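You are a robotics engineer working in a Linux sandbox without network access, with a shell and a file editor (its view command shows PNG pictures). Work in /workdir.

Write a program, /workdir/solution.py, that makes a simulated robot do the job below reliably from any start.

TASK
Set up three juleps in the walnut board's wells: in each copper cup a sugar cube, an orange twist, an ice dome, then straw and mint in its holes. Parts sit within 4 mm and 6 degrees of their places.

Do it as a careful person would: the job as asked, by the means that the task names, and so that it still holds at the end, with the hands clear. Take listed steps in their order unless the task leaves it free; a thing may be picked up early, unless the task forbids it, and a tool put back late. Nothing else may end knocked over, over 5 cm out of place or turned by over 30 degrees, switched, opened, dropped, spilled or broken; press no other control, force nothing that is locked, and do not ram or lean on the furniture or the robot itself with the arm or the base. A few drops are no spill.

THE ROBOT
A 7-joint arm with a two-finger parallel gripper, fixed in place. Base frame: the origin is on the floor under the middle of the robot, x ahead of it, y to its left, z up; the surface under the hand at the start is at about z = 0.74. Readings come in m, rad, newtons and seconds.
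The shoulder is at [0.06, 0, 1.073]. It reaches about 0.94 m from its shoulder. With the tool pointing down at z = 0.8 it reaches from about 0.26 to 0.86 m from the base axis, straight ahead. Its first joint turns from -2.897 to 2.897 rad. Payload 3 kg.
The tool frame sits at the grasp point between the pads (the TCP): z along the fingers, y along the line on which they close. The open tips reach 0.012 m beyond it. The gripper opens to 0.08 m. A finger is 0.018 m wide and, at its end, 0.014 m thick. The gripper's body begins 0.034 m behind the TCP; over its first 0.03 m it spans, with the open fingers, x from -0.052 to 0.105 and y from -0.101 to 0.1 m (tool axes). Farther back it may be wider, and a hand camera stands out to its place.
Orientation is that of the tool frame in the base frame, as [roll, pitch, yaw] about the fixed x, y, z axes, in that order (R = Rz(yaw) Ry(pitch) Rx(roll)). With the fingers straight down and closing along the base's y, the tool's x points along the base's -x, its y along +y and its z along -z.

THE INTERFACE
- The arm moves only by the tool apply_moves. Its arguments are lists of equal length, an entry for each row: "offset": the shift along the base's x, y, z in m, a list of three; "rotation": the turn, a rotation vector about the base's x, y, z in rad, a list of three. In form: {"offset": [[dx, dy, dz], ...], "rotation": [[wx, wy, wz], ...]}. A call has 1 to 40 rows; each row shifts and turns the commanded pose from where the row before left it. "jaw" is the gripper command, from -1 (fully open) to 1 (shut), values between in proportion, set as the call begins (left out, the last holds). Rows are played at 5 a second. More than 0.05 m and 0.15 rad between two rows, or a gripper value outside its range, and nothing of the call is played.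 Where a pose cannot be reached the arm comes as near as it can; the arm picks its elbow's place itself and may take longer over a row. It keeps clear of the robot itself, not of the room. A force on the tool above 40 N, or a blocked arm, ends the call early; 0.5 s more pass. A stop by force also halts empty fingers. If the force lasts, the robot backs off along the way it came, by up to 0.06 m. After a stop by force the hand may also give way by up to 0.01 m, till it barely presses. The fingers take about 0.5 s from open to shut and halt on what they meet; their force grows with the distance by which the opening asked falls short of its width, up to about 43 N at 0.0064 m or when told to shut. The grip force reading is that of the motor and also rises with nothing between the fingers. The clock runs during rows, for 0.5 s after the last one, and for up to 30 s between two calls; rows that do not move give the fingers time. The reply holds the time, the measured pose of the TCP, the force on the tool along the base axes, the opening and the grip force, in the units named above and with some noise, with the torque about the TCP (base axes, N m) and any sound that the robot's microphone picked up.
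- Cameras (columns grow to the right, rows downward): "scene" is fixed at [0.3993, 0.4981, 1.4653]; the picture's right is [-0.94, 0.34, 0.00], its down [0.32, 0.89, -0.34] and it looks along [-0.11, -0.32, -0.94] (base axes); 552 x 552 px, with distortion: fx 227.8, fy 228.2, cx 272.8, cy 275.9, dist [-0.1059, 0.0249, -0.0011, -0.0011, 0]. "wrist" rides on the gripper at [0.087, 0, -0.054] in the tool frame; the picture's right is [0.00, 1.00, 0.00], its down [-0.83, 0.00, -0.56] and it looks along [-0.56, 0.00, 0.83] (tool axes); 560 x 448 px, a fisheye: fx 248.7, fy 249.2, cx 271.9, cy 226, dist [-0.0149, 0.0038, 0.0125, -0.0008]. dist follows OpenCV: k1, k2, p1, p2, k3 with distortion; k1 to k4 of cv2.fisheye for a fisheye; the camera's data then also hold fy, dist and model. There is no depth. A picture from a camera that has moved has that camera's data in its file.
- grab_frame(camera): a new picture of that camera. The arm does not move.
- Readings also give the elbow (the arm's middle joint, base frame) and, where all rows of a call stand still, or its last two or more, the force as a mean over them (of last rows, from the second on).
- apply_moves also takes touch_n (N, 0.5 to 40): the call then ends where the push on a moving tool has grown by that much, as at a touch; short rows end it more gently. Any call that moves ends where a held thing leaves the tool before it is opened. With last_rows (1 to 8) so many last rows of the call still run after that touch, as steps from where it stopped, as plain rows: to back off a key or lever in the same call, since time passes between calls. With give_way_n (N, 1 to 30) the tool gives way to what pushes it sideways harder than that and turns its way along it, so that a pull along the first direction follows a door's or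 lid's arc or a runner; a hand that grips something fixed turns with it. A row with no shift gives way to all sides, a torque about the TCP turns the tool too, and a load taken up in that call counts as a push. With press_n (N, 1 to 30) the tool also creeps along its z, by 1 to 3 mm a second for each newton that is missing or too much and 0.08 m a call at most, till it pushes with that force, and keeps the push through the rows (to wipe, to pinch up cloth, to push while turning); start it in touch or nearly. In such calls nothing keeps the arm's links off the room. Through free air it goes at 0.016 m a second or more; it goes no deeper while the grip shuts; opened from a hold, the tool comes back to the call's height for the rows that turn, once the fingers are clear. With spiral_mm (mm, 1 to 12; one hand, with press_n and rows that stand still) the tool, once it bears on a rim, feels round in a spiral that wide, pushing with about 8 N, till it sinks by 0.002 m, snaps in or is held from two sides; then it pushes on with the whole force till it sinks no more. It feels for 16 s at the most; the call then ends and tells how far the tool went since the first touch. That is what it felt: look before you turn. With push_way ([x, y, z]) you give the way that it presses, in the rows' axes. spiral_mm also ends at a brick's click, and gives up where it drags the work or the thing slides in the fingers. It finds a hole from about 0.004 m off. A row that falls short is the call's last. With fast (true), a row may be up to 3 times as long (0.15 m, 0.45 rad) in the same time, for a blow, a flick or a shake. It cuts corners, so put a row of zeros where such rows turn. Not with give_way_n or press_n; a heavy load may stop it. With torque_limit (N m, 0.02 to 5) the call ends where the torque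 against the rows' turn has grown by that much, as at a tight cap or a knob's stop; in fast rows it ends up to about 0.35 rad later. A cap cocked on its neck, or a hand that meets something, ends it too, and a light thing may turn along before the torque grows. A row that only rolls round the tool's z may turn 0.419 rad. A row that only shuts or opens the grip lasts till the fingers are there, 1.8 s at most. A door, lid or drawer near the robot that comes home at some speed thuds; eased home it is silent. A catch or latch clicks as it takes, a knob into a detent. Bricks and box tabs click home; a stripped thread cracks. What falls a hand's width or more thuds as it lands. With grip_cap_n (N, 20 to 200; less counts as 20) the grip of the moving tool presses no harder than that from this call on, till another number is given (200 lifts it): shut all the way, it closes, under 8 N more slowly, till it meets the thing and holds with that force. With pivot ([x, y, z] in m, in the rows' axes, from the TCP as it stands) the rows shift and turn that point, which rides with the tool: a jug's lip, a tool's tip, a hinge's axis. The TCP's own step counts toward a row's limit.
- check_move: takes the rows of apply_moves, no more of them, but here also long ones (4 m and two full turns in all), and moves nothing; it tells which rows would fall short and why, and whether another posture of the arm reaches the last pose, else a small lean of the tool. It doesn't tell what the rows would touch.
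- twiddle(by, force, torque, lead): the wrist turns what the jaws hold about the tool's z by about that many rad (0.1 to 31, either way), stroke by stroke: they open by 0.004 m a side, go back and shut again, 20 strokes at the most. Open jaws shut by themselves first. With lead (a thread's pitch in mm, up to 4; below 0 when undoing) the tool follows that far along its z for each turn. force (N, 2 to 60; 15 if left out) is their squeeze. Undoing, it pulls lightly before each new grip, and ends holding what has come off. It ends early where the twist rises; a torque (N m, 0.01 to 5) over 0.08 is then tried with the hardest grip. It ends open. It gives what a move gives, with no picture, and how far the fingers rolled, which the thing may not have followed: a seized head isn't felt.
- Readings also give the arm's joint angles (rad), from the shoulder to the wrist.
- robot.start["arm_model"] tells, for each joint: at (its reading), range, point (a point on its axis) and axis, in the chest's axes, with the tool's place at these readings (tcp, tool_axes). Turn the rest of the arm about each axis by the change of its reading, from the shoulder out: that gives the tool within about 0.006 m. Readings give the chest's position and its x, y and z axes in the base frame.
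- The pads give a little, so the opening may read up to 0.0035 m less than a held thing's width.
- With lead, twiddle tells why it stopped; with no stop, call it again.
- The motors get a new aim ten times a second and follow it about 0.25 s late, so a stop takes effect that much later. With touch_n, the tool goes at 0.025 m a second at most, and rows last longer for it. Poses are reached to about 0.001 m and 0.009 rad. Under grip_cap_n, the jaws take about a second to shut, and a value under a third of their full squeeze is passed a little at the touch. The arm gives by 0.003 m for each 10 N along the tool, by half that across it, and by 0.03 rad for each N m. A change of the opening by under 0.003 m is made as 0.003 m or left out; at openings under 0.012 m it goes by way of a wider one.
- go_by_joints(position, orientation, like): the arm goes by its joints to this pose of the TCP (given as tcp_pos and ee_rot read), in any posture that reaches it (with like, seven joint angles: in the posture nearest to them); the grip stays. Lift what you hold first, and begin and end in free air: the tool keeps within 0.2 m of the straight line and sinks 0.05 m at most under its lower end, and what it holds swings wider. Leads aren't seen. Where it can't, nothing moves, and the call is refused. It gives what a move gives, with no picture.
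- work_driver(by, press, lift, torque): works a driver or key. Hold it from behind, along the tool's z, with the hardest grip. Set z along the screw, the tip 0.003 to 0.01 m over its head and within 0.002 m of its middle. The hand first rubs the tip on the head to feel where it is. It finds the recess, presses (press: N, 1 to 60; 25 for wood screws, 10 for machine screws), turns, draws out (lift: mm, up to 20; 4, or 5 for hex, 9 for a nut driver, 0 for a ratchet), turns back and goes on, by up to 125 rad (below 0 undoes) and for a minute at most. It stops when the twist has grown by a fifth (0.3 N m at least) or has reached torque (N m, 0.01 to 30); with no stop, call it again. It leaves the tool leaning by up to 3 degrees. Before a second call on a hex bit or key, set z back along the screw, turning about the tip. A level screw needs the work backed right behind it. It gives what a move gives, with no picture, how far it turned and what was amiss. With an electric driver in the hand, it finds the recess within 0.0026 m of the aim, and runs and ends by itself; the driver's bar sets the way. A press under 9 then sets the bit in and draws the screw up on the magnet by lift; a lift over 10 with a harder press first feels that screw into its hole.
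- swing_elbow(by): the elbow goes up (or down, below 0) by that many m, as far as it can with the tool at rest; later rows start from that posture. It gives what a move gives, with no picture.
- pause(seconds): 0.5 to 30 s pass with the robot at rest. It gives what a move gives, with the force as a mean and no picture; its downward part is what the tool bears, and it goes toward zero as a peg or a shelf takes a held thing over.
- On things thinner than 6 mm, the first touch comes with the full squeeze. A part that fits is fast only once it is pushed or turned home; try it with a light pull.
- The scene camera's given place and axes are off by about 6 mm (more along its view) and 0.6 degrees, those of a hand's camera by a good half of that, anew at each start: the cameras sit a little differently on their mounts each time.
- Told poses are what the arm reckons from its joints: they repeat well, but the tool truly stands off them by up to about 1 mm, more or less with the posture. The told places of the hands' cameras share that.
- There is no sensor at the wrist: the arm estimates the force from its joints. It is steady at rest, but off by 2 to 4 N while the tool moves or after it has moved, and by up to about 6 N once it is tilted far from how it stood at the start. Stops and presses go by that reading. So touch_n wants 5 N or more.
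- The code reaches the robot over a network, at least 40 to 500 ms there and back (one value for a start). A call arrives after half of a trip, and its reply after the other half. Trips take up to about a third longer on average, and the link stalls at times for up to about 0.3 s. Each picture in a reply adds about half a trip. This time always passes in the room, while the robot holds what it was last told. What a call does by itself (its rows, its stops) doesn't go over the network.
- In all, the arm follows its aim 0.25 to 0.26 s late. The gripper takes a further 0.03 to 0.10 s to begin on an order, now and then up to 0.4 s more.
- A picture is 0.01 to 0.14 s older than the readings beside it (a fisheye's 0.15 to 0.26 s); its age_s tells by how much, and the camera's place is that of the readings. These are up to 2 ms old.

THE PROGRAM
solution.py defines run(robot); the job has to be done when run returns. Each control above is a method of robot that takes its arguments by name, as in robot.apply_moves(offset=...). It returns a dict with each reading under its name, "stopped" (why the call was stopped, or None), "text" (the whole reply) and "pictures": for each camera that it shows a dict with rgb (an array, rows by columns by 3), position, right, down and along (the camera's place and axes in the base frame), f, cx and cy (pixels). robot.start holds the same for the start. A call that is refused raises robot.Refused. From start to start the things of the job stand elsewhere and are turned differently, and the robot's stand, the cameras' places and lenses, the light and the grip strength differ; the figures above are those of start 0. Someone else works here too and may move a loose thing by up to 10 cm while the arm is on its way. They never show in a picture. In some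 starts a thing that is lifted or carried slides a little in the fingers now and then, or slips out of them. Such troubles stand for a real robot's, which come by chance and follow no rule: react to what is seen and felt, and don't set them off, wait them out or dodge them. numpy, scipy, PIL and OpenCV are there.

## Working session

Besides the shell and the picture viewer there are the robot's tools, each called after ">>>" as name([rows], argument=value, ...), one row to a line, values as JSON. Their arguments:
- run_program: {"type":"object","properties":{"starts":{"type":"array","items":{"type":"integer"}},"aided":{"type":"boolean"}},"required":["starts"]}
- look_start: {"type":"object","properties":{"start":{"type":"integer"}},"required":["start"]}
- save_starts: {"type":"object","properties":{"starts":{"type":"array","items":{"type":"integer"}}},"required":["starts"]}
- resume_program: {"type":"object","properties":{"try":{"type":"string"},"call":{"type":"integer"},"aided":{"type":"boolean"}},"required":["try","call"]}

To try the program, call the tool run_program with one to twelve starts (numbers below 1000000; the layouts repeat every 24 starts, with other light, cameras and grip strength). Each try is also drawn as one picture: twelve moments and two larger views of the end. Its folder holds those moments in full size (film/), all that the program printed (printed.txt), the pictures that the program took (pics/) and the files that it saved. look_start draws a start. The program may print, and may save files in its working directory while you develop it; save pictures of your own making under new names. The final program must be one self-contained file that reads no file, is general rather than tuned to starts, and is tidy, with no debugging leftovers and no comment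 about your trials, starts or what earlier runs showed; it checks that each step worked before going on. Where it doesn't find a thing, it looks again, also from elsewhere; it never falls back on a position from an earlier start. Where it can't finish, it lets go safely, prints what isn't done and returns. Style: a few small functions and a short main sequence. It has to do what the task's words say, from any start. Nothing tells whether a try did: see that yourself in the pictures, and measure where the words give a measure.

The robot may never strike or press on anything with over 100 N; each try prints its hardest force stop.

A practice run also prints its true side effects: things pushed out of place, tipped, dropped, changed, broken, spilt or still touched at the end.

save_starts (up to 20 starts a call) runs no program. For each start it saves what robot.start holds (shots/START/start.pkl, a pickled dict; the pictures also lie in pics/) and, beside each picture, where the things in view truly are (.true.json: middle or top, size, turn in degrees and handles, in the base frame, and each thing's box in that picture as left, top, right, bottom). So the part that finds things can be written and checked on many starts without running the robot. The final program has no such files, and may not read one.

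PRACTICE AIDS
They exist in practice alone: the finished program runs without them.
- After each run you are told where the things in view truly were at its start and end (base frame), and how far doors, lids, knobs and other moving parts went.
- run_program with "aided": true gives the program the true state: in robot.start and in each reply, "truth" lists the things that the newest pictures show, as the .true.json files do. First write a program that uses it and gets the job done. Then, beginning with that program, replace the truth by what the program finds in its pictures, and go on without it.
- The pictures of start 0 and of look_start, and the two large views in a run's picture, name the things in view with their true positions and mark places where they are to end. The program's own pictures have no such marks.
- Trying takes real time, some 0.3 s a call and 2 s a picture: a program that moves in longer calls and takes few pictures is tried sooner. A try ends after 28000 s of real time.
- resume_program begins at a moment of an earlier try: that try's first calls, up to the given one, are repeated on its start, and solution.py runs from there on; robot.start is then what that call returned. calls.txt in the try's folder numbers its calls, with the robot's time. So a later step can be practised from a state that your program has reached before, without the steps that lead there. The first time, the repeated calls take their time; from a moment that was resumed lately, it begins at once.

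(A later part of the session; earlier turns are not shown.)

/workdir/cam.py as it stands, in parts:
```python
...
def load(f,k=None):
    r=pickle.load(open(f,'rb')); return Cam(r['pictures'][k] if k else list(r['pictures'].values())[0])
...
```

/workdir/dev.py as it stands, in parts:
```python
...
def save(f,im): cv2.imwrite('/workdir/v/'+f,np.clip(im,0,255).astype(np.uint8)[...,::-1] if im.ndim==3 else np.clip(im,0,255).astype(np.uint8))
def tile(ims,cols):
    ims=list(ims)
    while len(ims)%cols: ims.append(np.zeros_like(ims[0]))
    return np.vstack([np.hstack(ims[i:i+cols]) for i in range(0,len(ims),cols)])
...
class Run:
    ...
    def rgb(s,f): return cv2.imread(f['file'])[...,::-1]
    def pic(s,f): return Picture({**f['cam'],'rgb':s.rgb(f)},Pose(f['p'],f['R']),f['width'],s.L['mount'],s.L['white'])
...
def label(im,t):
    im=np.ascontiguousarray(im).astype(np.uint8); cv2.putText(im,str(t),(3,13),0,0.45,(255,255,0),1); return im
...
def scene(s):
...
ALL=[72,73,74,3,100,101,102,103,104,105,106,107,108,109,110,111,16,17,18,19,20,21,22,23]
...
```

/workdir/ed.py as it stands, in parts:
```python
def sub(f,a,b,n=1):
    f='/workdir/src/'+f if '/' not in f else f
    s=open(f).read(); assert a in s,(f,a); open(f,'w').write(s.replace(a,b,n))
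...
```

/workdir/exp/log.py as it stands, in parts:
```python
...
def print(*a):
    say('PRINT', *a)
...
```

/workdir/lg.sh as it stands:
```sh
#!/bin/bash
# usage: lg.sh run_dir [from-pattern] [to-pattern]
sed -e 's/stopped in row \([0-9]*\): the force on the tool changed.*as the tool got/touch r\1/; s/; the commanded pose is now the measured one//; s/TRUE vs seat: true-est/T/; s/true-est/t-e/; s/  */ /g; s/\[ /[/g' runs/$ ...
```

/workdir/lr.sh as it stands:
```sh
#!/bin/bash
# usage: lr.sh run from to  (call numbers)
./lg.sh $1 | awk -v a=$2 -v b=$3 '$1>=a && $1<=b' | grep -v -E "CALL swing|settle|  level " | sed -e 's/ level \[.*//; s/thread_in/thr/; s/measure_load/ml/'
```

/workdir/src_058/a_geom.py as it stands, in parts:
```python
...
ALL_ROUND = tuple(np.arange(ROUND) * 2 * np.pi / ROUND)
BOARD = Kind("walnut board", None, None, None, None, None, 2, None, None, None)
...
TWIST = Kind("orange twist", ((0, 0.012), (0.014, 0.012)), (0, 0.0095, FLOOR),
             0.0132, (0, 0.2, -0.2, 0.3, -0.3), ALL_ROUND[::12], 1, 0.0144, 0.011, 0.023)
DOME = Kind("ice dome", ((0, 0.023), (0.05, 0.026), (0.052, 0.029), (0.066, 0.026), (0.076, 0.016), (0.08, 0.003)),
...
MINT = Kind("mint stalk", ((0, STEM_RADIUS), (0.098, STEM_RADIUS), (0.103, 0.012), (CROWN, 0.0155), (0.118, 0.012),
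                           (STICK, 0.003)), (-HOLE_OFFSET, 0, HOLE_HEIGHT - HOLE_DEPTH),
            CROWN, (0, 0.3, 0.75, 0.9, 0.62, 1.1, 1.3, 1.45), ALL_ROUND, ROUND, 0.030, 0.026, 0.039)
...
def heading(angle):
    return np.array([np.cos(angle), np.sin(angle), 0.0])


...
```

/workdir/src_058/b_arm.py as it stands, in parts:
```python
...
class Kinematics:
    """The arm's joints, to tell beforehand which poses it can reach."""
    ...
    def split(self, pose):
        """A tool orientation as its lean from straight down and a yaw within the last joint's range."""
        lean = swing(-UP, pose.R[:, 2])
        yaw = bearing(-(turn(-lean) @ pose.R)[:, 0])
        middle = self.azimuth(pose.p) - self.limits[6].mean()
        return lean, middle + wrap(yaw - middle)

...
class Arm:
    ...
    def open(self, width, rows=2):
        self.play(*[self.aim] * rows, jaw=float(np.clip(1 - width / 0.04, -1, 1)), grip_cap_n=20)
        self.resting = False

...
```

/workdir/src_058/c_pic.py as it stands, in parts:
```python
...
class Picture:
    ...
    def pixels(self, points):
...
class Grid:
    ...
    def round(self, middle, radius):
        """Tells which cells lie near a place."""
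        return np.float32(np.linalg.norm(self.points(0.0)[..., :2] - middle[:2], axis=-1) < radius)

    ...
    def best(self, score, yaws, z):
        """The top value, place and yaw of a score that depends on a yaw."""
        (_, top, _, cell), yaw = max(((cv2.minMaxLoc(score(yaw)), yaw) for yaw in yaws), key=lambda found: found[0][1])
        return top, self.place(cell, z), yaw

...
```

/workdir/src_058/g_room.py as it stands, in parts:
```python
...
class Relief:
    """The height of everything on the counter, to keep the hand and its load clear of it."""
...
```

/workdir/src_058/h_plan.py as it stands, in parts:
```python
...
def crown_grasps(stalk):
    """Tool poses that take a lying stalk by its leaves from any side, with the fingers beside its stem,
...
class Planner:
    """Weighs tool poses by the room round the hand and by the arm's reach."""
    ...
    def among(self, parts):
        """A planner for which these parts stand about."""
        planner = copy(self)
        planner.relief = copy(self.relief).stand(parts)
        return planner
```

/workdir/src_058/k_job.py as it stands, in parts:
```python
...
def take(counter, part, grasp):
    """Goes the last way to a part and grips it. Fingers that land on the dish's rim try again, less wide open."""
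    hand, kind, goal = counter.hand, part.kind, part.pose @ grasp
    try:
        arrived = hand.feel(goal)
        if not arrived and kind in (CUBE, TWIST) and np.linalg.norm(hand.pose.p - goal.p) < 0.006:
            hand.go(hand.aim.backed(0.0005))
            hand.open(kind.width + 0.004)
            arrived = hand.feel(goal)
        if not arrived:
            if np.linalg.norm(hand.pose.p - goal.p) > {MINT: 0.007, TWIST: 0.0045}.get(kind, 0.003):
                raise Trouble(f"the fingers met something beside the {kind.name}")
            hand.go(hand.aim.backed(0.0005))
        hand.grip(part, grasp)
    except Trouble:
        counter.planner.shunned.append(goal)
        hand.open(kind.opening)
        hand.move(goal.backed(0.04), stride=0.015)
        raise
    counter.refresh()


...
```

```bash
cd /workdir; python3 - <<'E'
from ed import *
sub('src/a_geom.py',"0.0132, (0, 0.2, -0.2, 0.3, -0.3), ALL_ROUND[::12]","0.0153, (0, 0.2, -0.2, 0.3, -0.3), ALL_ROUND[::12]")
sub('src/k_job.py',"{MINT: 0.007, TWIST: 0.0045}.get(kind, 0.003)","(0.007 if kind is MINT else 0.003)")
E
./lr.sh 059_start149 930 1460 | cut -c1-150 | grep -v -E "plan |choose" | head -90; sed -n 305,325p src/k_job.py
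```

```text
936  inspect straw 1 T [0.5 1.8 -0.2] yaw 5 tilt 0 | seen foot [-0.8 -0.3 0.1] mid [-0.7 -0.1 0.1] yaw -0.4 tilt 0.2 q 1.00
936  FIT straw 0
941  CALL go_by_joints time_s: 1387.0 tcp_pos: [0.5202, -0.0944, 1.0896] ee_rot: [3.141, -0.152, -1.572] contact_force: [-0
941  UNWIND
947  close t-e [0.7 0.6 -0.2] yaw 5 tilt 0
962  pinch True 0.007 2.1
967  held fetch off [-1. 1.4 -0. ] tilt 0/0 yaw 6 w 7.0 f 2.0
967  slide 0.8
969  held thr/ml off [0.5 -1. 0.5] tilt 0/0 yaw 7 w 7.0 f 2.3
969  fit_held q 1.00 moved [-0.8 -0.2 0. ] t-e [-0.8 0.8 -0.9] yaw 7 tilt 0
971  held thr off [0.8 0.3 1. ] tilt 0/0 yaw 7 w 7.0 f 2.2
971  dome off [0.2 -0.2]
975  held thr/feel_in off [0.3 -0.4 1.3] tilt 0/0 yaw 7 w 7.0 f 2.3
978  held thr/feel_in off [0.2 0.1 0.5] tilt 0/0 yaw 7 w 7.0 f 2.5
989  inspect straw 0 T [1.1 0.8 -0.2] yaw 7 tilt 0 | seen foot [0.2 0.5 0.3] mid [0.2 0.6 0.3] yaw -0.4 tilt 0.1 q 1.00
989  FIT mint stalk 2
996  close t-e [-0. 1. -0.5] yaw -0 tilt 83
1000  CALL go_by_joints time_s: 1496.5 tcp_pos: [0.5243, 0.0719, 1.0896] ee_rot: [2.938, 0.194, 2.878] contact_force: [0.6,
1000  UNWIND
1016  leaves True 27.0 8.5
1021  held lay_out/fetch off [-0.1 4. 1.1] tilt 83/83 yaw -1 w 27.0 f 8.7 level
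1032  laid out
1039  close t-e [-1. 1.6 -0.7] yaw 1 tilt 88
1044  STOP lay_out/fetch/take/grip/pinch_leaves stopped in row 4: the held thing left the tool [0.1, 0.9, -0.8] [0.7918, -0.0254, 0.7622]
1052  STOP lay_out/fetch/take/grip/pinch_leaves stopped in row 4: the held thing left the tool [0.2, 0.7, -0.7] [0.7918, -0.0254, 0.7622]
1056  leaves True 22.9 25.8
1061  held lay_out/fetch off [0.8 3.4 0.6] tilt 87/89 yaw -4 w 22.9 f 26.6 level
1072  laid out
1079  close t-e [5.5 5.2 -2.2] yaw -2 tilt 82
1091  leaves True 29.0 11.1
1096  held fetch off [4.9 2.3 6.4] tilt 82/82 yaw -2 w 29.0 f 11.1 level
1098  held thr/ml off [4.2 3.7 6.7] tilt 3/0 yaw -2 w 29.0 f 10.8
1098  fit_held q 1.00 moved [-2. 0.6 1.8] t-e [-1.8 2.4 -7.7] yaw -2 tilt 3
1100  held thr off [4.1 2.4 5.5] tilt 3/0 yaw -2 w 29.0 f 11.7
1107  held thr/feel_in off [5. 2.5 5.4] tilt 3/0 yaw -2 w 29.0 f 11.5
1119  inspect mint stalk 2 T [2. 0.8 -6.2] yaw -4 tilt 10 | seen foot [-3.4 -2.3 0.4] mid [2.3 3.5 -0.1] yaw -0.2 tilt 7.5 q 0.93
1129  leaves True 29.3 13.4
1138  held stand_up off [2.1 -1.9 5.8] tilt 6/3 yaw -4 w 29.3 f 13.9
1150  inspect mint stalk 2 T [-3. 0.8 -6.2] yaw -3 tilt 8 | seen foot [-3.9 1.3 0.4] mid [2.4 -2. 0. ] yaw -0.6 tilt 6.5 q 0.97
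1159  leaves True 29.1 10.1
1168  held stand_up off [2.4 -1. 6.9] tilt 5/3 yaw -3 w 29.1 f 9.7
1180  inspect mint stalk 2 T [-3. 0.8 -6.2] yaw -3 tilt 6 | seen foot [-2.1 0.7 0.4] mid [1.7 -2.2 0.2] yaw -0.5 tilt 4.4 q 0.99
1180  FIT mint stalk 1
1189  close t-e [-0.8 -0.4 -0.6] yaw 0 tilt 83
1201  leaves True 29.8 14.8
1206  held fetch off [0.5 0.9 0.4] tilt 83/83 yaw 0 w 29.8 f 14.7 level
1210  held thr/ml off [1.3 -1.3 -0.4] tilt 0/0 yaw 1 w 29.8 f 15.4
1210  fit_held q 1.00 moved [-1.1 -0.7 1. ] t-e [0.6 1.9 -0.6] yaw 1 tilt 0
1212  held thr off [1.6 -0.9 -0. ] tilt 1/0 yaw 1 w 29.8 f 15.5
1216  held thr/feel_in off [1.6 -1.1 -0.4] tilt 1/0 yaw 1 w 29.8 f 15.2
1229  inspect mint stalk 1 T [-2.3 -2.2 -0.2] yaw 1 tilt 7 | seen foot [-3.4 3.2 0.1] mid [2.2 -2.6 -0.4] yaw -0.7 tilt 7.5 q 1.00
1239  leaves True 29.4 12.7
1253  held stand_up off [0.4 -0.4 0.2] tilt 3/3 yaw 1 w 29.4 f 12.8
1265  inspect mint stalk 1 T [-0.3 -2.2 -0.2] yaw 1 tilt 4 | seen foot [-2.1 -0.9 0.1] mid [2.4 -0.3 -0. ] yaw -0.4 tilt 4.2 q 1.00
1265  FIT mint stalk 0
1272  close t-e [-0.3 0.6 0.1] yaw -1 tilt 83
1281  leaves True 29.4 13.7
1286  held fetch off [0.3 0.4 -0.2] tilt 83/83 yaw -3 w 29.4 f 14.1 level
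1287  STOP thr/ml stopped in row 12: the held thing left the tool [0.2, 0.6, -2.5] [0.3982, 0.1827, 1.0723]
1287  PRINT trouble: the mint stalk slipped from the fingers
1296  about []
1358  searched []
1358  PRINT trouble: no mint stalk can be found
1358  FIT again mint stalk 2
1369  inspect mint stalk 2 T [-3. 0.8 -6.2] yaw -3 tilt 6 | seen foot [-2.1 0.8 0.4] mid [1.6 -2. 0.2] yaw -0.5 tilt 4.3 q 0.99
1369  FIT again mint stalk 1
1380  inspect mint stalk 1 T [-0.3 -2.2 -0.2] yaw 1 tilt 4 | seen foot [-2.1 -0.7 0.1] mid [2.3 -0. -0. ] yaw -0.4 tilt 4.1 q 1.00
1380  FIT again mint stalk 0
1444  searched []
1444  PRINT trouble: no mint stalk can be found
1444  PRINT not done: the mint stalk of julep 1
1448  END real 2069
    """Leans a planted stalk lightly on a wall of its hole, since it won't stay upright: on the side that brings it
    nearer to its place. The dome slides in its cup, so the stalk's foot first nudges it the other way."""
    hand, seat, place = counter.hand, counter.seat(MINT, well), counter.place(MINT, well)
    off = (counter.placed[well][CUP].foot - counter.place(CUP, well).p) @ place.R
    wall = place.R[:, 0] * (1 if off[0] < -0.0003 else -1)
    middle = at_height(place([off[0], off[1] / 2, 0.0]) - 0.001 * wall, seat.p[2])

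    def leaning(out):
        rim = middle + out * wall + HOLE_DEPTH * UP
        return hung(MINT, stalk.pose, rim - HOLE_DEPTH * UP - HOLE_PLAY * wall, rim).pose.shifted(0.003 * UP)

    grasp = counter.choose(grasps_from_above(stalk, seat), stalk)[1]
    if not grasp:
        raise Missing("there is no room to stand a mint stalk up")
    approach(hand, stalk, grasp)
    take(counter, stalk, grasp)
    crown = hand.pose(hand.pose.inverse()(stalk.pose(CROWN * UP)) * [1, 0, 1])
    hand.held = hand.pose.inverse() @ hung(MINT, stalk.pose, stalk.foot, crown).pose
    hand.go(hand.aim.shifted(0.003 * UP), leaning(0.0) @ hand.held.inverse(), stride=0.004)
    hand.go(leaning(HOLE_PLAY - 0.001) @ hand.held.inverse(), stride=0.002)
    hand.settle(leaning(HOLE_PLAY - 0.001))
```

```bash
cd /workdir; cat > calls.py <<'E'
import pickle,sys,numpy as np
L=pickle.load(open('runs/%s/log.pkl'%sys.argv[1],'rb'))
for i in range(int(sys.argv[2]),int(sys.argv[3])+1):
    c=L['calls'][i-1]
    if c['name']!='grab_frame': print(i,c['tag'][-28:],np.round(np.array(c['tcp_pos'])*1e3,1),c['contact_force'],'w %.1f f %.1f'%(c['grip_width']*1e3,c['finger_force']),'STOP' if c['stopped'] else '')
E
python3 calls.py 059_start149 1040 1058; cat > t174.py <<'E'
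import glob,pickle,numpy as np,os
for d in sorted(glob.glob('runs/05[1-9]_start*')):
    if not os.path.exists(d+'/log.pkl'): continue
    C=pickle.load(open(d+'/log.pkl','rb'))['calls']; seqs=[]; cur=None
    for i,c in enumerate(C):
        if c['tag'].endswith('pinch_leaves'):
            if cur is None: cur=[i+1,c['tag'].split('/')[0],[]]; seqs.append(cur)
            cur[2].append((c['grip_width']*1e3,c['finger_force']))
        else: cur=None
    for i,t,s in seqs:
        N=globals().setdefault('N',[]); N.append((max(f for w,f in s),d[5:],i,t,s))
N.sort(key=lambda n:-n[0]); print(len(N), np.percentile([n[0] for n in N],[5,25,50,75,95]))
for f,d,i,t,s in N[:16]: print('%.0f'%f,d,i,t,' '.join('%.1f/%.0f'%x for x in s[:-4])[:200],'end %.1f/%.0f'%s[-1])
E
python3 t174.py
```

```text
1040 lay_out/fetch [872.8   8.2 914.1] [0.4, -0.2, -1.4] w 40.3 f 0.0 
1041 lay_out/fetch [790.4 -17.4 801.8] [0.6, 0.2, -0.9] w 40.3 f 0.0 
1043 lay_out/fetch/take [792.  -24.9 763.1] [-0.1, 1.0, 0.2] w 40.3 f 0.0 
1044 fetch/take/grip/pinch_leaves [791.8 -25.4 762.2] [0.1, 0.9, -0.8] w 24.6 f 27.5 STOP
1045 fetch/take/grip/pinch_leaves [791.8 -25.4 762.2] [0.2, 0.6, -0.9] w 26.9 f 0.0 
1046 fetch/take/grip/pinch_leaves [791.8 -25.4 762.2] [0.2, 0.8, -0.8] w 26.9 f 0.0 
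1047 fetch/take/grip/pinch_leaves [791.8 -25.4 762.2] [0.1, 0.9, -0.9] w 26.9 f 0.0 
1048 fetch/take/grip/pinch_leaves [791.8 -25.4 762.2] [0.2, 0.7, -0.9] w 26.9 f 0.1 
1049 fetch/take/grip/pinch_leaves [791.8 -25.4 762.2] [0.1, 0.8, -1.0] w 31.8 f 0.2 
1050 fetch/take/grip/pinch_leaves [791.8 -25.4 762.2] [0.1, 0.7, -0.7] w 26.2 f 1.7 
1051 fetch/take/grip/pinch_leaves [791.8 -25.4 762.2] [0.1, 0.7, -0.9] w 31.4 f 0.1 
1052 fetch/take/grip/pinch_leaves [791.8 -25.4 762.2] [0.2, 0.7, -0.7] w 23.4 f 27.6 STOP
1053 fetch/take/grip/pinch_leaves [791.8 -25.4 762.2] [0.0, 0.7, -0.8] w 23.0 f 25.9 
1054 fetch/take/grip/pinch_leaves [791.8 -25.4 762.2] [0.3, 0.7, -0.7] w 22.9 f 26.5 
1055 fetch/take/grip/pinch_leaves [791.8 -25.4 762.2] [0.1, 0.7, -0.7] w 22.9 f 26.0 
1056 fetch/take/grip/pinch_leaves [791.8 -25.4 762.2] [0.4, 0.7, -0.8] w 22.9 f 25.8 
1057 ay_out/fetch/take/grip/frame [791.8 -25.4 762.2] [0.2, 0.7, -0.7] w 22.9 f 25.7 
191 [ 7.5   8.9  10.2  12.2  15.15]
31 059_start146 606 nudge 26.0/2 31.0/0 24.6/1 29.5/0 20.8/28 24.1/0 24.1/0 24.1/0 24.1/0 29.1/0 24.1/0 28.1/0 19.9/31 end 19.3/28
28 059_start149 1044 lay_out 24.6/28 26.9/0 26.9/0 26.9/0 26.9/0 31.8/0 26.2/2 31.4/0 23.4/28 end 22.9/26
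24 059_start155 1082 lay_out 25.0/22 27.8/0 27.8/1 27.8/1 27.8/0 32.8/0 23.6/20 26.6/0 26.6/0 26.6/0 26.6/1 31.7/0 26.2/2 31.2/0 23.2/24 end 22.9/23
20 056_start75 577 lay_out 28.3/1 33.3/0 25.5/20 end 25.5/20
17 059_start152 985 stand_up 29.6/16 end 29.6/17
17 059_start152 614 nudge 29.6/16 end 29.6/16
16 059_start149 1197 fetch 29.8/15 end 29.8/15
15 056_start112 624 stand_up 30.0/15 end 30.0/15
15 056_start112 535 rake 30.0/15 end 30.0/15
15 059_start152 575 nudge 29.8/15 end 29.6/15
15 059_start152 948 fetch 29.6/15 end 29.6/15
15 056_start112 478 rake 30.0/14 end 30.0/14
15 056_start112 663 stand_up 30.2/15 end 30.2/14
15 059_start149 398 nudge 29.6/15 end 29.4/15
15 059_start155 1038 rake 29.9/14 end 29.9/14
14 059_start155 1517 fetch 29.9/14 end 29.9/14
```

```bash
cd /workdir; ./lr.sh 059_start146 1380 1720 | cut -c1-150 | grep -v -E "plan |choose|UNWIND|go_by" | head -75
```

```text
1380  held rake/ml off [4.8 1. 4.6] tilt 2/1 yaw 4 w 29.8 f 12.5
1380  fit_held q 1.00 moved [-0.6 1.5 0.4] t-e [-1.6 -0.6 -6.5] yaw 4 tilt 2
1397  about [array([394.9, 241.9, 749.7]), array([572.5, 641.7, 749. ]), array([495.3, 717.7, 748.5])]
1397  RAKED [565.2 646.4 749.2]
1397  raking [572.5 641.7 749. ] 1.2 [-80.6 -50.4 0. ]
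1407  close t-e [-0.2 -0.4 -0.8] yaw -0 tilt 83
1407  raking [572.2 641.4 749.8] 0.9 [-80.7 -50.4 0. ]
1407  poker [394.9 241.9 749.7] 0.9
1407  poker [572.2 641.4 749.8] inf
1407  poker [495.3 717.7 748.5] inf
1421  about [array([572.2, 641.4, 749.8]), array([495.3, 717.7, 748.5]), array([393.4, 245.5, 749.8])]
1421  PRINT trouble: the mint stalk isn't where it was
1430  close t-e [-0.4 -0.4 -0.5] yaw -0 tilt 83
1442  leaves True 30.0 12.4
1447  held lay_out/fetch off [-1. 0.3 -1. ] tilt 83/83 yaw -1 w 30.0 f 12.7 level
1460  laid out
1467  close t-e [-0.8 -0.6 -0.6] yaw 0 tilt 83
1476  leaves True 30.3 12.4
1481  held fetch off [-0. 0.2 0.7] tilt 83/83 yaw -2 w 30.3 f 12.5 level
1483  held thr/ml off [-0.1 0.3 -0.6] tilt 0/0 yaw -0 w 30.3 f 12.7
1483  fit_held q 1.00 moved [-1.1 0.6 1. ] t-e [-0.2 0.9 0.5] yaw -0 tilt 0
1485  held thr off [0.3 -0.1 -0.1] tilt 1/0 yaw -0 w 30.3 f 12.7
1491  held thr/feel_in off [0.6 0.4 -0.5] tilt 1/0 yaw -0 w 30.3 f 12.1
1504  inspect mint stalk 2 T [-3.8 0.5 -0.2] yaw -1 tilt 8 | seen foot [2.4 4. 0.2] mid [-3.4 -2.3 -0.4] yaw -0.0 tilt 7.9 q 0.99
1513  leaves True 29.8 12.6
1525  held stand_up off [-0.1 -0.8 0.2] tilt 3/3 yaw -1 w 29.8 f 13.2
1537  inspect mint stalk 2 T [-2.8 1.5 -0.2] yaw -1 tilt 3 | seen foot [0.4 -0.3 0.2] mid [-3.2 0.1 0.1] yaw 0.0 tilt 3.3 q 1.00
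1537  FIT mint stalk 1
1546  close t-e [-5. -0.5 0.3] yaw 3 tilt 84
1555  leaves True 30.0 10.4
1560  held fetch off [4.3 0.9 2.7] tilt 84/83 yaw 3 w 30.0 f 11.6 level
1563  held thr/ml off [4.1 0.6 3.1] tilt 2/0 yaw 6 w 30.0 f 11.4
1563  fit_held q 1.00 moved [-1.1 -0.1 1. ] t-e [0.5 1.5 -5. ] yaw 6 tilt 2
1565  held thr off [4.5 0.4 3.1] tilt 2/0 yaw 6 w 30.0 f 10.5
1570  held thr/feel_in off [5. 0.4 2.7] tilt 2/0 yaw 6 w 30.0 f 11.2
1585  inspect mint stalk 1 T [1.4 6.3 -5.2] yaw 6 tilt 5 | seen foot [-0.5 -0.8 -0.1] mid [-3.9 4.6 -0.4] yaw -0.1 tilt 5.8 q 0.99
1594  leaves True 29.8 8.1
1605  held stand_up off [-0.2 1.4 5.2] tilt 3/3 yaw 6 w 29.8 f 7.5
1621  inspect mint stalk 1 T [4.4 2.3 -5.2] yaw 6 tilt 5 | seen foot [-1.8 -2.3 -0.1] mid [1.9 3.5 -0.5] yaw -0.1 tilt 6.4 q 0.98
1630  leaves True 29.3 10.4
1639  held stand_up off [-0. 1.7 4.9] tilt 3/3 yaw 5 w 29.3 f 10.1
1653  inspect mint stalk 1 T [4.4 2.3 -5.2] yaw 5 tilt 5 | seen foot [-2.2 -2.5 -0.1] mid [1.6 3.5 -0.5] yaw -0.1 tilt 6.5 q 0.99
1664  leaves True 29.4 8.7
1673  held stand_up off [0.2 1.7 5.1] tilt 4/3 yaw 4 w 29.4 f 7.8
1687  inspect mint stalk 1 T [5.4 1.3 -5.2] yaw 4 tilt 6 | seen foot [-2.7 -2.1 -0.1] mid [2.7 3.8 -0.6] yaw -0.0 tilt 7.5 q 0.97
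1698  leaves True 29.8 9.7
1708  held stand_up off [-0.1 -1.6 5. ] tilt 3/3 yaw 4 w 29.8 f 10.0
```

```bash
cd /workdir; cat > t175.py <<'E'
import glob,pickle,numpy as np,os
N=[]
for d in sorted(glob.glob('runs/05[0-9]_start*')+glob.glob('runs/04[6-9]_start*')):
    if not os.path.exists(d+'/log.pkl'): continue
    L=pickle.load(open(d+'/log.pkl','rb')); C=L['calls']; seqs=[]; cur=None
    for i,c in enumerate(C):
        if 'pinch_leaves' in c['tag']:
            if cur is None: cur=[i+1,c['tag'].split('/')[0],[],False]; seqs.append(cur)
            cur[2].append((c['grip_width']*1e3,c['finger_force'])); cur[3]|=bool(c['stopped'])
        else: cur=None
    for i,t,s,st in seqs:
        f=next((f for f in L['frames'] if i<f['call']<i+len(s)+12 and f['load']=='mint stalk'),None)
        if f: 
            p,R=f['held']; way=R[:,2]; crown=p+0.11*way
            N.append((abs(way[1]),d[5:],i,t,s,st,way,crown*1e3))
N.sort(key=lambda n:-n[0]); print(len(N))
for a,d,i,t,s,st,way,crown in N:
    if a>0.55 or max(f for w,f in s)>18: print('%.2f'%a,d,i,t[:7],'n',len(s),'max %.0f'%max(f for w,f in s),'first %.1f end %.1f/%.0f'%(s[0][0],*s[-1]),'STOP' if st else '',np.round(way,2),np.round(crown))
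a=np.array([n[0] for n in N]); print(np.histogram(a,np.arange(0,1.05,0.1))[0])
E
python3 t175.py
```

```text
169
0.96 059_start155 528 lay_out n 5 max 14 first 27.2 end 27.2/13  [-0.27  0.96 -0.03] [ 7. -0.  1.]
0.91 059_start145 1155 lay_out n 13 max 8 first 26.1 end 25.4/7  [-0.39 -0.91 -0.11] [8. 0. 1.]
0.88 059_start146 606 nudge n 17 max 31 first 26.0 end 19.3/28 STOP [-0.31 -0.88 -0.36] [8. 0. 1.]
0.87 059_start154 1501 lay_out n 11 max 9 first 28.2 end 27.7/8  [ 0.49 -0.87  0.03] [-5. -0.  7.]
0.85 059_start144 1214 lay_out n 5 max 8 first 27.8 end 27.8/8  [ 0.42 -0.85 -0.32] [ 1. -0. 10.]
0.85 059_start150 1305 lay_out n 11 max 8 first 27.4 end 26.9/7  [ 0.52 -0.85 -0.12] [-5. -0.  7.]
0.84 059_start153 1253 lay_out n 11 max 8 first 28.2 end 27.9/7  [-0.46  0.84 -0.28] [4. 0. 7.]
0.79 059_start147 1292 lay_out n 15 max 8 first 27.6 end 25.6/7  [ 0.49  0.79 -0.37] [-0.  0. 10.]
0.77 056_start112 313 lay_out n 7 max 9 first 27.8 end 27.0/9  [-0.63 -0.77  0.1 ] [ 5.  0. 10.]
0.73 059_start149 1044 lay_out n 13 max 28 first 24.6 end 22.9/26 STOP [-0.66 -0.73  0.15] [5. 0. 7.]
0.73 056_start108 457 lay_out n 11 max 10 first 28.5 end 27.9/8  [ 0.68  0.73 -0.04] [-1. -0.  0.]
0.73 059_start148 1289 lay_out n 13 max 8 first 28.1 end 27.3/7  [-0.61  0.73 -0.3 ] [ 0.  0. 10.]
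0.71 059_start153 915 lay_out n 13 max 8 first 28.9 end 28.1/7  [-0.7  -0.71 -0.09] [1. 0. 1.]
0.68 059_start152 1028 lay_out n 11 max 9 first 27.9 end 27.4/9  [-0.73  0.68  0.12] [-1. -0.  2.]
0.67 059_start149 1004 lay_out n 13 max 9 first 28.2 end 27.0/8  [-0.74 -0.67 -0.11] [ 0. -0. 10.]
0.63 059_start148 982 lay_out n 15 max 7 first 28.6 end 27.3/7  [ 0.76 -0.63 -0.15] [-1. -0.  1.]
0.61 059_start153 1076 lay_out n 15 max 8 first 28.6 end 27.3/7  [ 0.79 -0.61  0.03] [-0. -0.  7.]
0.60 056_start75 577 lay_out n 7 max 20 first 28.3 end 25.5/20 STOP [-0.65 -0.6  -0.47] [-9.  0. 14.]
0.60 059_start151 1255 lay_out n 15 max 9 first 28.6 end 27.4/8  [-0.79 -0.6   0.13] [0. 0. 1.]
0.58 059_start146 2039 lay_out n 9 max 8 first 27.8 end 27.1/8 STOP [ 0.81  0.58 -0.08] [ 0.  0. 10.]
0.57 059_start145 1364 lay_out n 19 max 10 first 28.1 end 27.1/10  [-0.8   0.57 -0.16] [-0.  0.  1.]
0.49 059_start155 1082 lay_out n 19 max 24 first 25.0 end 22.9/23 STOP [-0.85  0.49 -0.17] [ 1. -0. 15.]
[138   2   3   2   3   2   6   6   5   2]
```

```bash
cd /workdir; cat > t176.py <<'E'
from dev import *
ims=[]
for n,c in (('059_start149',1044),('059_start146',606),('059_start155',1082)):
    r=Run(n); k=next(i for i,f in enumerate(r.F) if f['call']>c)
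    for f in (r.F[k-1],r.F[k],r.F[k+1]):
        px=r.pic(f).pixels(r.F[k]['p'][None] if f is not r.F[k+1] else f['p'][None])[0]; x,y=np.clip(px,[70,70],[490,378]).astype(int)
        ims.append(label(cv2.resize(r.rgb(f)[y-70:y+70,x-70:x+70],None,fx=2.6,fy=2.6,interpolation=cv2.INTER_CUBIC),n[-3:]+' %d'%f['call']))
        t=[t for t in f['truth'] if 'mint stalk' in t['name'] and np.linalg.norm(t['centre']-f['p'])<0.12]; print(n,f['call'],t and {k:t[0][k] for k in ('centre','size','yaw','tilt')})
save('a.png',tile(ims,3))
E
python3 t176.py
```

```text
059_start149 1042 {'centre': [0.754, 0.01, 0.754], 'size': [0.033, 0.031, 0.124], 'yaw': 42.0, 'tilt': 88}
059_start149 1058 {'centre': [0.754, 0.012, 0.753], 'size': [0.033, 0.031, 0.124], 'yaw': 43.0, 'tilt': 87}
059_start149 1061 {'centre': [0.754, 0.012, 0.803], 'size': [0.033, 0.031, 0.124], 'yaw': 43.0, 'tilt': 87}
059_start146 603 {'centre': [0.533, 0.279, 0.753], 'size': [0.033, 0.031, 0.124], 'yaw': 124.0, 'tilt': 79}
059_start146 624 {'centre': [0.537, 0.269, 0.754], 'size': [0.033, 0.031, 0.124], 'yaw': 133.0, 'tilt': 81}
059_start146 627 {'centre': [0.537, 0.27, 0.804], 'size': [0.033, 0.031, 0.124], 'yaw': 133.0, 'tilt': 81}
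059_start155 1079 {'centre': [0.518, 0.621, 0.751], 'size': [0.033, 0.031, 0.124], 'yaw': -63.0, 'tilt': 85}
059_start155 1102 {'centre': [0.518, 0.61, 0.751], 'size': [0.033, 0.031, 0.124], 'yaw': -40.0, 'tilt': 84}
059_start155 1105 {'centre': [0.519, 0.611, 0.8], 'size': [0.033, 0.031, 0.124], 'yaw': -40.0, 'tilt': 84}
```

View /workdir/v/a.png

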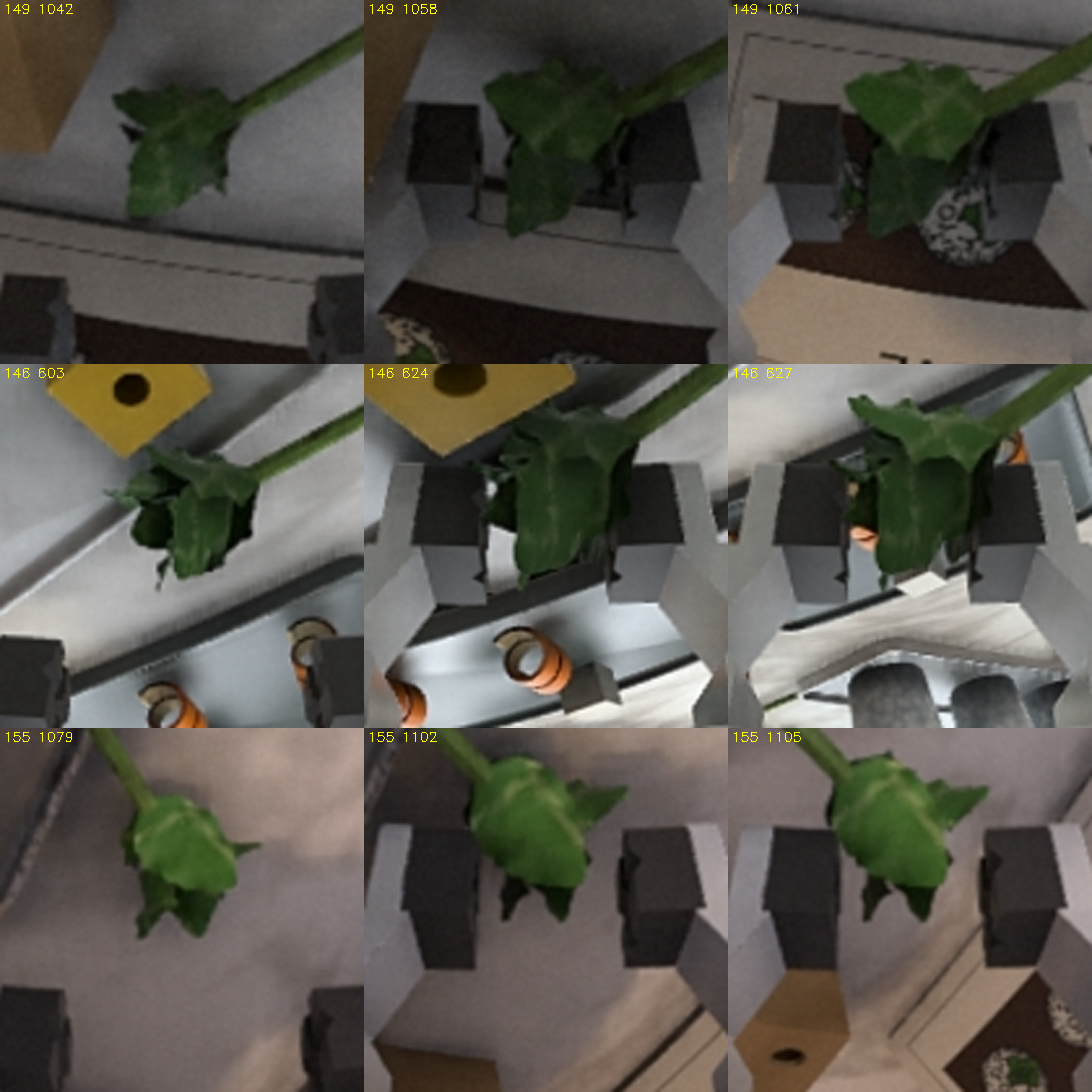

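```bash
cd /workdir; cat > t177.py <<'E'
from dev import *
for n,a,b in (('059_start146',600,720),('059_start149',1040,1100),('059_start155',1078,1240),('056_start75',570,640)):
    r=Run(n); last=None; C=r.L['calls']
    for f in r.F:
        if a<f['call']<b:
            t=[t for t in f['truth'] if 'mint stalk' in t['name'] and np.linalg.norm(t['centre']-f['p'])<0.2]
            if t:
                t=min(t,key=lambda t:np.linalg.norm(t['centre']-f['p'])); k=(tuple(t['size']),f['load'])
                if k!=last: print(n,f['call'],'t %.0f'%C[f['call']-1]['time_s'],f['tag'][-20:],f['load'],t['size'],t['tilt'],'w %.1f f %.0f'%(f['width']*1e3,C[f['call']-2]['finger_force']))
                last=k
E
python3 t177.py; cat runs/059_start146/printed.txt | head; grep -n -i "broke\|crack\|sound" runs/059_start146/calls.txt | head -3;  grep SOUND runs/059_start1{46,49,55}/log.txt | cut -c1-120 | head -20
```

```text
059_start146 603 t 809 nudge/lay_out/fetch None [0.033, 0.031, 0.124] 79 w 40.4 f 0
059_start146 627 t 836 nudge/lay_out/fetch mint stalk [0.033, 0.031, 0.124] 81 w 19.3 f 28
059_start146 634 t 848 nudge/lay_out None [0.033, 0.031, 0.124] 84 w 39.1 f 0
059_start146 666 t 886 nudge/fetch mint stalk [0.033, 0.031, 0.124] 84 w 29.8 f 14
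059_start149 1042 t 1567 lay_out/fetch None [0.033, 0.031, 0.124] 88 w 40.3 f 0
059_start149 1061 t 1589 lay_out/fetch mint stalk [0.033, 0.031, 0.124] 87 w 22.9 f 27
059_start149 1068 t 1605 lay_out None [0.033, 0.031, 0.124] 82 w 39.0 f 0
059_start149 1096 t 1644 fetch mint stalk [0.033, 0.031, 0.124] 82 w 29.0 f 11
059_start155 1079 t 1588 lay_out/fetch None [0.033, 0.031, 0.124] 85 w 38.8 f 0
059_start155 1105 t 1618 lay_out/fetch mint stalk [0.033, 0.031, 0.124] 84 w 22.9 f 24
059_start155 1112 t 1635 lay_out None [0.033, 0.031, 0.124] 82 w 39.1 f 0
059_start155 1138 t 1669 fetch mint stalk [0.033, 0.031, 0.124] 82 w 29.3 f 8
059_start155 1156 t 1694 inspect None [0.033, 0.031, 0.124] 4 w 60.2 f 0
059_start155 1184 t 1740 stand_up mint stalk [0.033, 0.031, 0.124] 1 w 29.4 f 12
059_start155 1190 t 1750 inspect None [0.033, 0.031, 0.124] 5 w 60.4 f 0
056_start75 572 t 840 t/fetch/look_closely None [0.033, 0.031, 0.124] 83 w 50.1 f 0
056_start75 588 t 858 lay_out/fetch mint stalk [0.033, 0.031, 0.124] 83 w 25.5 f 20
056_start75 597 t 880 lay_out None [0.033, 0.031, 0.124] 83 w 39.5 f 0
056_start75 625 t 917 fetch mint stalk [0.033, 0.031, 0.124] 83 w 30.8 f 9
```

```bash
cd /workdir; cat src/g_room.py | sed -n 1,54p; sed -n 78,160p src/g_room.py; ls data | tr '\n' ' ' | cut -c1-900; grep -l "crown_grasps" t*.py | tail -3
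```

```text
# ------------------------------------------------------------------ what stands on the counter

class Pair:
    """The heights that two pictures, taken side by side from one level, show by stereo."""
    CELL, LEVEL, RANGE = 0.0013, COUNTER - 0.012, 128

    def __init__(self, a, b):
        self.lens, base = a.place, apart(a.place, b.place)
        along = heading(bearing(b.place - a.place))
        self.axes = self.CELL * np.array([np.cross(UP, along), along])
        self.corner = at_height(a.place, self.LEVEL) - np.array([277, 231 + self.RANGE]) @ self.axes
        rows, columns = np.indices((554, 540 + self.RANGE), np.int16)
        plane = np.dstack([rows, columns]) @ np.float32(self.axes) + np.float32(self.corner)
        spots = [picture.pixels(plane) for picture in (a, b)]
        lift = np.uint8(np.clip(110 * np.sqrt(np.arange(256) / 50), 0, 255))
        left, right = (lift[picture.at(picture.rgb, at)] for picture, at in zip((a, b), spots))
        matcher = cv2.StereoSGBM_create(0, self.RANGE, 5, P1=300, P2=2400, disp12MaxDiff=1, uniquenessRatio=10,
                                        speckleWindowSize=60, speckleRange=2, mode=cv2.STEREO_SGBM_MODE_SGBM_3WAY)
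        shift = np.float32(matcher.compute(left, right)) / 16
        free = [cv2.erode(p.at(p.free, at), np.ones((7, 7))) > 0 for p, at in zip((a, b), spots)]
        known = (shift > 0) & free[0] & free[1][rows, np.clip(columns - np.int16(shift), 0, columns)]
        points = plane + (np.float32(self.lens) - plane) * (shift / (float(base / self.CELL) + shift))[..., None]
        self.rise = np.float16(np.where(known, points[..., 2] - COUNTER, np.nan))
        raised = points[..., 2] > COUNTER + 0.012
        self.points = thinned(np.vstack([points[::2, ::2][(known & raised)[::2, ::2]],
                                         points[::12, ::12][(known & ~raised)[::12, ::12]]]), 0.003)

    def gap(self, points):
        """How far below the points the surface is seen, along the lines of sight; nan where unknown."""
        spot = self.lens + (points - self.lens) * ((self.LEVEL - self.lens[2]) / (points[:, 2:] - self.lens[2]))
        cells = np.round(self.axes @ (spot - self.corner).T / self.CELL ** 2)
        return points[:, 2] - COUNTER - ndimage.map_coordinates(np.float32(self.rise), cells, order=0, cval=np.nan)


def surfaces(pictures):
    """Points on the counter and on what stands there, where the stereo pairs of a row of pictures agree."""
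    pairs = [Pair(a, b) for a, b in zip(pictures, pictures[1:])
             if 0.03 < apart(a.place, b.place) < 0.12 and abs(a.place[2] - b.place[2]) < 0.004]
    kept = []
    for points in np.array_split(thinned(np.vstack([pair.points for pair in pairs]), 0.003), 8):
        gaps = np.array([pair.gap(points) for pair in pairs])
        agree, through = (np.abs(gaps) < 0.005).sum(0), (gaps > 0.012).sum(0)
        kept.append(points[(agree >= 3) & (agree > 0.8 * through)])
    return np.vstack(kept)


def plain_marble(pictures, middle):
    """A map of where the counter shows bright and without colour."""
    return blend(pictures, (ramp(p.light, -0.75, -0.45) * ramp(np.hypot(p.red, p.blue), 0.2, 0.12) for p in pictures),
                 Grid(middle, Relief.REACH, 0.004).points(COUNTER))


class Relief:
    """The height of everything on the counter, to keep the hand and its load clear of it."""
    REACH = 0.8
    MARGINS = (0.0, 0.003, 0.006, 0.010, 0.016)
    FINES = (12.0, 3.0, 1.2, 0.5, 0.2)

    def __init__(self, points, plain, parts, middle, far):
        self.grid = Grid(middle, self.REACH, 0.002)
        self.counter = cv2.morphologyEx(self.drawn(points), cv2.MORPH_CLOSE, self.disc(0.02)) > 0
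        self.counter &= cv2.resize(plain, self.counter.shape) > 0.5
        own = cv2.dilate(self.drawn(np.vstack([part.pose(skin(part.kind)) for part in parts])), self.disc(0.011))
        small, domes = ([part for part in parts if part.kind in kinds] for kinds in ((CUBE, TWIST), (DOME,)))
        self.dish_rim = self.drawn(tray_rim(small, 0.028, 0.009))
        self.rims = np.maximum(self.dish_rim, self.drawn(tray_rim(domes, 0.039, 0.012)))
        dish = cv2.dilate(self.drawn(np.reshape([part.pose(0.025 * UP) for part in small], (-1, 3))), self.disc(0.05))
        self.taken = (dish > 0) | (own > COUNTER + 0.06)
        points = points[points[:, 2] > np.maximum(np.maximum(own + 0.015, dish), COUNTER + 0.018)[self.cells(points)]]
        area = self.patch_area(points)
        cards = points[((points - middle) @ far > 0.15) & (points[:, 2] > COUNTER + 0.045) & (area > 0.002)][::3]
        self.fixed = cv2.dilate(self.drawn(points[area > 0.00012]), np.ones((2, 2)))
        self.fixed = np.clip(cv2.medianBlur(self.fixed, 5), self.fixed - 0.005, self.fixed)
        for rise in np.arange(0, 0.22, 0.005):  # the tops of the leaning cards lie too near the camera for stereo
            higher = cards + rise * (UP + np.tan(np.radians(30)) * far)
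            self.fixed = np.maximum(self.fixed, cv2.dilate(self.drawn(higher[higher[:, 2] < 1.01]), np.ones((2, 2))))
        block = [part.pose(0.036 * UP) for part in parts if part.kind in (STRAW, MINT) and part.way[2] > 0.99]
        self.fixed = np.maximum(self.fixed, cv2.dilate(self.drawn(np.reshape(block, (-1, 3))), self.disc(0.012)))
        self.stand(parts)

    def patch_area(self, points):
        """The area of the connected patch that each point belongs to. Tiny patches are noise."""
        patches = cv2.morphologyEx(np.uint8(self.drawn(points) > 0), cv2.MORPH_CLOSE, np.ones((3, 3)))
        labels = cv2.connectedComponents(patches)[1]
        return np.bincount(labels.ravel())[labels[self.cells(points)]] * self.grid.cell ** 2

    def disc(self, radius):
        size = 2 * int(np.ceil(radius / self.grid.cell)) + 1
        return cv2.getStructuringElement(cv2.MORPH_ELLIPSE, (size, size))

    def cells(self, points):
        cells = np.clip(np.round(self.grid.cells(points)).astype(int), 0, self.grid.size - 1)
        return cells[..., 1], cells[..., 0]

    def drawn(self, points):
        image = np.zeros((self.grid.size, self.grid.size), np.float32)
        np.maximum.at(image, self.cells(points), points[:, 2].astype(np.float32))
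        return image

    def stand(self, parts):
        """Takes these parts as standing among the fixed things."""
        heights = np.maximum(self.fixed, self.drawn(np.vstack([part.pose(skin(part.kind)) for part in parts])))
        self.ceilings = [cv2.dilate(heights, self.disc(margin)) + margin for margin in self.MARGINS]
        return self

    def fine(self, points):
        """A cost that grows as the points come near to anything, or to what stands above them."""
        if points[:, 2].min() < COUNTER + 0.001:
            return np.inf
        cells = self.cells(points)
        depths = [(ceiling[cells] - points[:, 2]).max() for ceiling in self.ceilings]
        return (sum(fine * (0.3 + 0.7 * ramp(depth, 0, 0.015)) for fine, depth in zip(self.FINES, depths) if depth > 0)
                + 2 * ramp((self.rims[cells] - points[:, 2]).max(), 0.002, 0.006))

    def fouls(self, points):
        """The share of the points that lie inside something."""
        return np.mean(np.maximum(self.ceilings[0], self.rims)[self.cells(points)] > points[:, 2])

    def open_spots(self):
        """Places on the bare counter, those with the most room round them first."""
        def room(blocked):
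            return cv2.distanceTransform(np.uint8(~blocked), cv2.DIST_L2, 5) * self.grid.cell

        level = np.minimum(room(~self.counter), room(self.taken | (self.ceilings[0] > 0)))
        return self.grid.peaks(np.minimum(level, 0.09) + 0.2 * np.minimum(room(self.ceilings[0] > COUNTER + 0.04), 0.2)
                               + 0.01 * level, 0.06, 0.02, COUNTER, most=60)

    def headroom(self, points):
        """How far the points have to be raised to pass over everything."""
        return (np.maximum(self.ceilings[-1][self.cells(points)], COUNTER + 0.03) - points[:, 2]).max()
fallsets.pkl fell.pkl incup.pkl lying.pkl mounts.pkl s0.pkl s1.pkl s10.pkl s11.pkl s12.pkl s13.pkl s14.pkl s15.pkl s16.pkl s17.pkl s18.pkl s19.pkl s2.pkl s20.pkl s21.pkl s22.pkl s23.pkl s3.pkl s4.pkl s5.pkl s51.pkl s57.pkl s6.pkl s64.pkl s7.pkl s70.pkl s8.pkl s9.pkl scene100.pkl scene101.pkl scene102.pkl scene103.pkl scene104.pkl scene105.pkl scene106.pkl scene107.pkl scene108.pkl scene109.pkl scene110.pkl scene111.pkl scene16.pkl scene17.pkl scene18.pkl scene19.pkl scene20.pkl scene21.pkl scene22.pkl scene23.pkl scene3.pkl scene72.pkl scene73.pkl scene74.pkl scene78.pkl scene79.pkl scene82.pkl twdrop.pkl twistclose.pkl twistmean.pkl 
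t64.py
t68.py
t69.py
```

```bash
cd /workdir; cat > t178.py <<'E'
from dev import *
for s in ALL:
    d,parts=scene(s); rel=Relief(d['points'],d['plain'],parts,d['o'],heading(d['n'])); K=Kinematics(d['start']); pl=Planner(K,rel)
    rest=[p for p in parts if p.kind in (BOARD,MINT)]
    out=[]
    for st in parts:
        if st.kind is MINT and st.way[2]<0.9:
            o=crown_grasps(st); row=[]
            for ps in (parts,rest):
                P=pl.among([p for p in ps if p is not st])
                row.append('/'.join('%.1f'%P.best([(p,c) for p,c in o if abs(p.R[:,1]@st.way)<lim],MINT.opening)[0] for lim in (0.2,0.35,0.55,1.1)))
            if float(row[0].split('/')[0])>1.5: out.append(' '.join(row))
    print(s%24,' | '.join(out),flush=True)
E
timeout 560 python3 t178.py
```

```text
0 inf/inf/inf/9.1 1.3/1.3/1.0/0.3 | inf/inf/inf/inf 5.7/3.4/3.4/3.4
1 inf/inf/inf/inf inf/inf/inf/inf
2 3.4/3.4/3.2/0.8 3.4/3.4/3.2/0.8 | inf/inf/inf/inf 10.4/10.4/10.4/10.4 | inf/inf/inf/4.6 2.9/2.2/1.2/0.6
3 inf/inf/inf/8.8 1.4/1.1/0.6/0.4
4 9.6/4.6/4.2/4.2 2.1/2.1/2.0/1.9 | inf/inf/inf/inf 3.3/1.7/1.7/1.6
5 inf/inf/inf/6.3 inf/inf/inf/3.6 | inf/inf/inf/4.7 inf/inf/5.5/3.5
6 inf/inf/inf/inf inf/9.3/6.0/1.5
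7 inf/inf/6.1/4.4 0.6/0.2/0.2/0.2 | 1.9/1.9/1.9/1.9 1.9/1.2/0.7/0.7
8 inf/inf/inf/2.6 6.0/4.5/1.4/0.5 | 3.4/3.4/2.4/2.4 0.8/0.8/0.6/0.6
9 inf/inf/9.2/3.5 inf/10.4/2.4/1.7 | inf/inf/inf/inf inf/inf/5.4/2.3
10 9.7/5.0/4.3/0.7 0.1/0.1/0.1/0.1 | inf/inf/inf/9.1 4.8/2.3/1.3/0.9
11 inf/inf/inf/2.6 inf/inf/inf/1.9 | inf/inf/inf/inf inf/inf/inf/inf
12 inf/inf/inf/inf inf/inf/2.4/0.8 | inf/inf/inf/inf inf/inf/inf/5.8
13 inf/inf/inf/inf 3.2/3.2/3.1/0.7
14 inf/inf/inf/inf 1.3/0.7/0.1/0.1
15 inf/inf/inf/inf inf/1.8/1.3/0.9
16 inf/inf/inf/9.2 inf/inf/8.6/5.3 | inf/inf/inf/inf inf/5.1/3.4/2.2
17 5.7/5.7/5.7/5.7 5.7/5.7/5.7/5.7 | inf/inf/inf/inf inf/inf/4.7/2.5
18 4.5/2.8/1.6/0.8 1.8/1.8/1.4/0.8 | inf/inf/inf/inf inf/inf/3.8/3.8
19 2.0/2.0/2.0/1.5 0.1/0.1/0.1/0.1 | inf/inf/inf/2.3 inf/inf/3.8/2.2 | inf/inf/inf/inf 1.8/1.7/1.3/0.7
20 inf/inf/inf/8.6 2.4/1.8/1.3/0.7 | inf/inf/inf/1.9 0.7/0.7/0.7/0.7
```

```bash
cd /workdir; python3 calls.py 059_start155 1080 1101 | cut -d']' -f3 | tr '\n' '|'; echo; python3 calls.py 059_start146 604 623 | cut -d']' -f3 | tr '\n' '|'; echo;  python3 calls.py 059_start146 2038 2048 | cut -d']' -f3 | tr '\n' '|'; echo; python3 calls.py 056_start75 576 584 | cut -d']' -f3 | tr '\n' '|'; echo; grep -n -E "^ *10(4[3-6]|5[1-3])\b" runs/059_start149/calls.txt | cut -c1-420
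```

```text
 w 38.6 f 0.1 STOP| w 38.6 f 0.0 | w 25.0 f 21.5 STOP| w 27.8 f 0.4 | w 27.8 f 1.0 | w 27.8 f 0.8 | w 27.8 f 0.4 | w 32.8 f 0.0 | w 23.6 f 20.0 | w 26.6 f 0.0 | w 26.6 f 0.5 | w 26.6 f 0.4 | w 26.6 f 1.0 | w 31.7 f 0.1 | w 26.2 f 1.7 | w 31.2 f 0.0 | w 23.2 f 23.5 STOP| w 22.9 f 23.1 | w 22.9 f 23.3 | w 22.9 f 22.7 | w 22.9 f 23.1 | w 22.9 f 23.9 |
 w 40.5 f 0.3 STOP| w 40.4 f 0.0 | w 26.0 f 2.1 | w 31.0 f 0.0 | w 24.6 f 1.1 | w 29.5 f 0.1 | w 20.8 f 28.0 STOP| w 24.1 f 0.1 | w 24.1 f 0.2 | w 24.1 f 0.2 | w 24.1 f 0.0 | w 29.1 f 0.0 | w 24.1 f 0.1 | w 28.1 f 0.0 | w 19.9 f 31.0 STOP| w 19.5 f 29.0 | w 19.3 f 29.3 | w 19.3 f 28.4 | w 19.3 f 28.1 | w 19.3 f 28.4 |
 w 40.0 f 0.1 | w 27.8 f 3.1 STOP| w 32.9 f 0.1 | w 27.8 f 3.6 | w 31.8 f 0.1 | w 27.1 f 7.9 | w 27.1 f 7.8 | w 27.1 f 7.9 | w 27.1 f 8.1 | w 27.1 f 8.1 | w 27.1 f 8.0 |
 w 38.9 f 0.0 | w 28.3 f 1.0 | w 33.3 f 0.1 | w 25.5 f 20.5 STOP| w 25.5 f 20.2 | w 25.5 f 20.4 | w 25.5 f 20.5 | w 25.5 f 20.3 | w 25.5 f 20.5 |
1043:1043 1569.4 s apply_moves
1044:1044 1571.0 s apply_moves
1045:1045 1572.4 s apply_moves
1046:1046 1573.4 s apply_moves
1051:1051 1579.4 s apply_moves
1052:1052 1580.8 s apply_moves
1053:1053 1581.8 s apply_moves
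```

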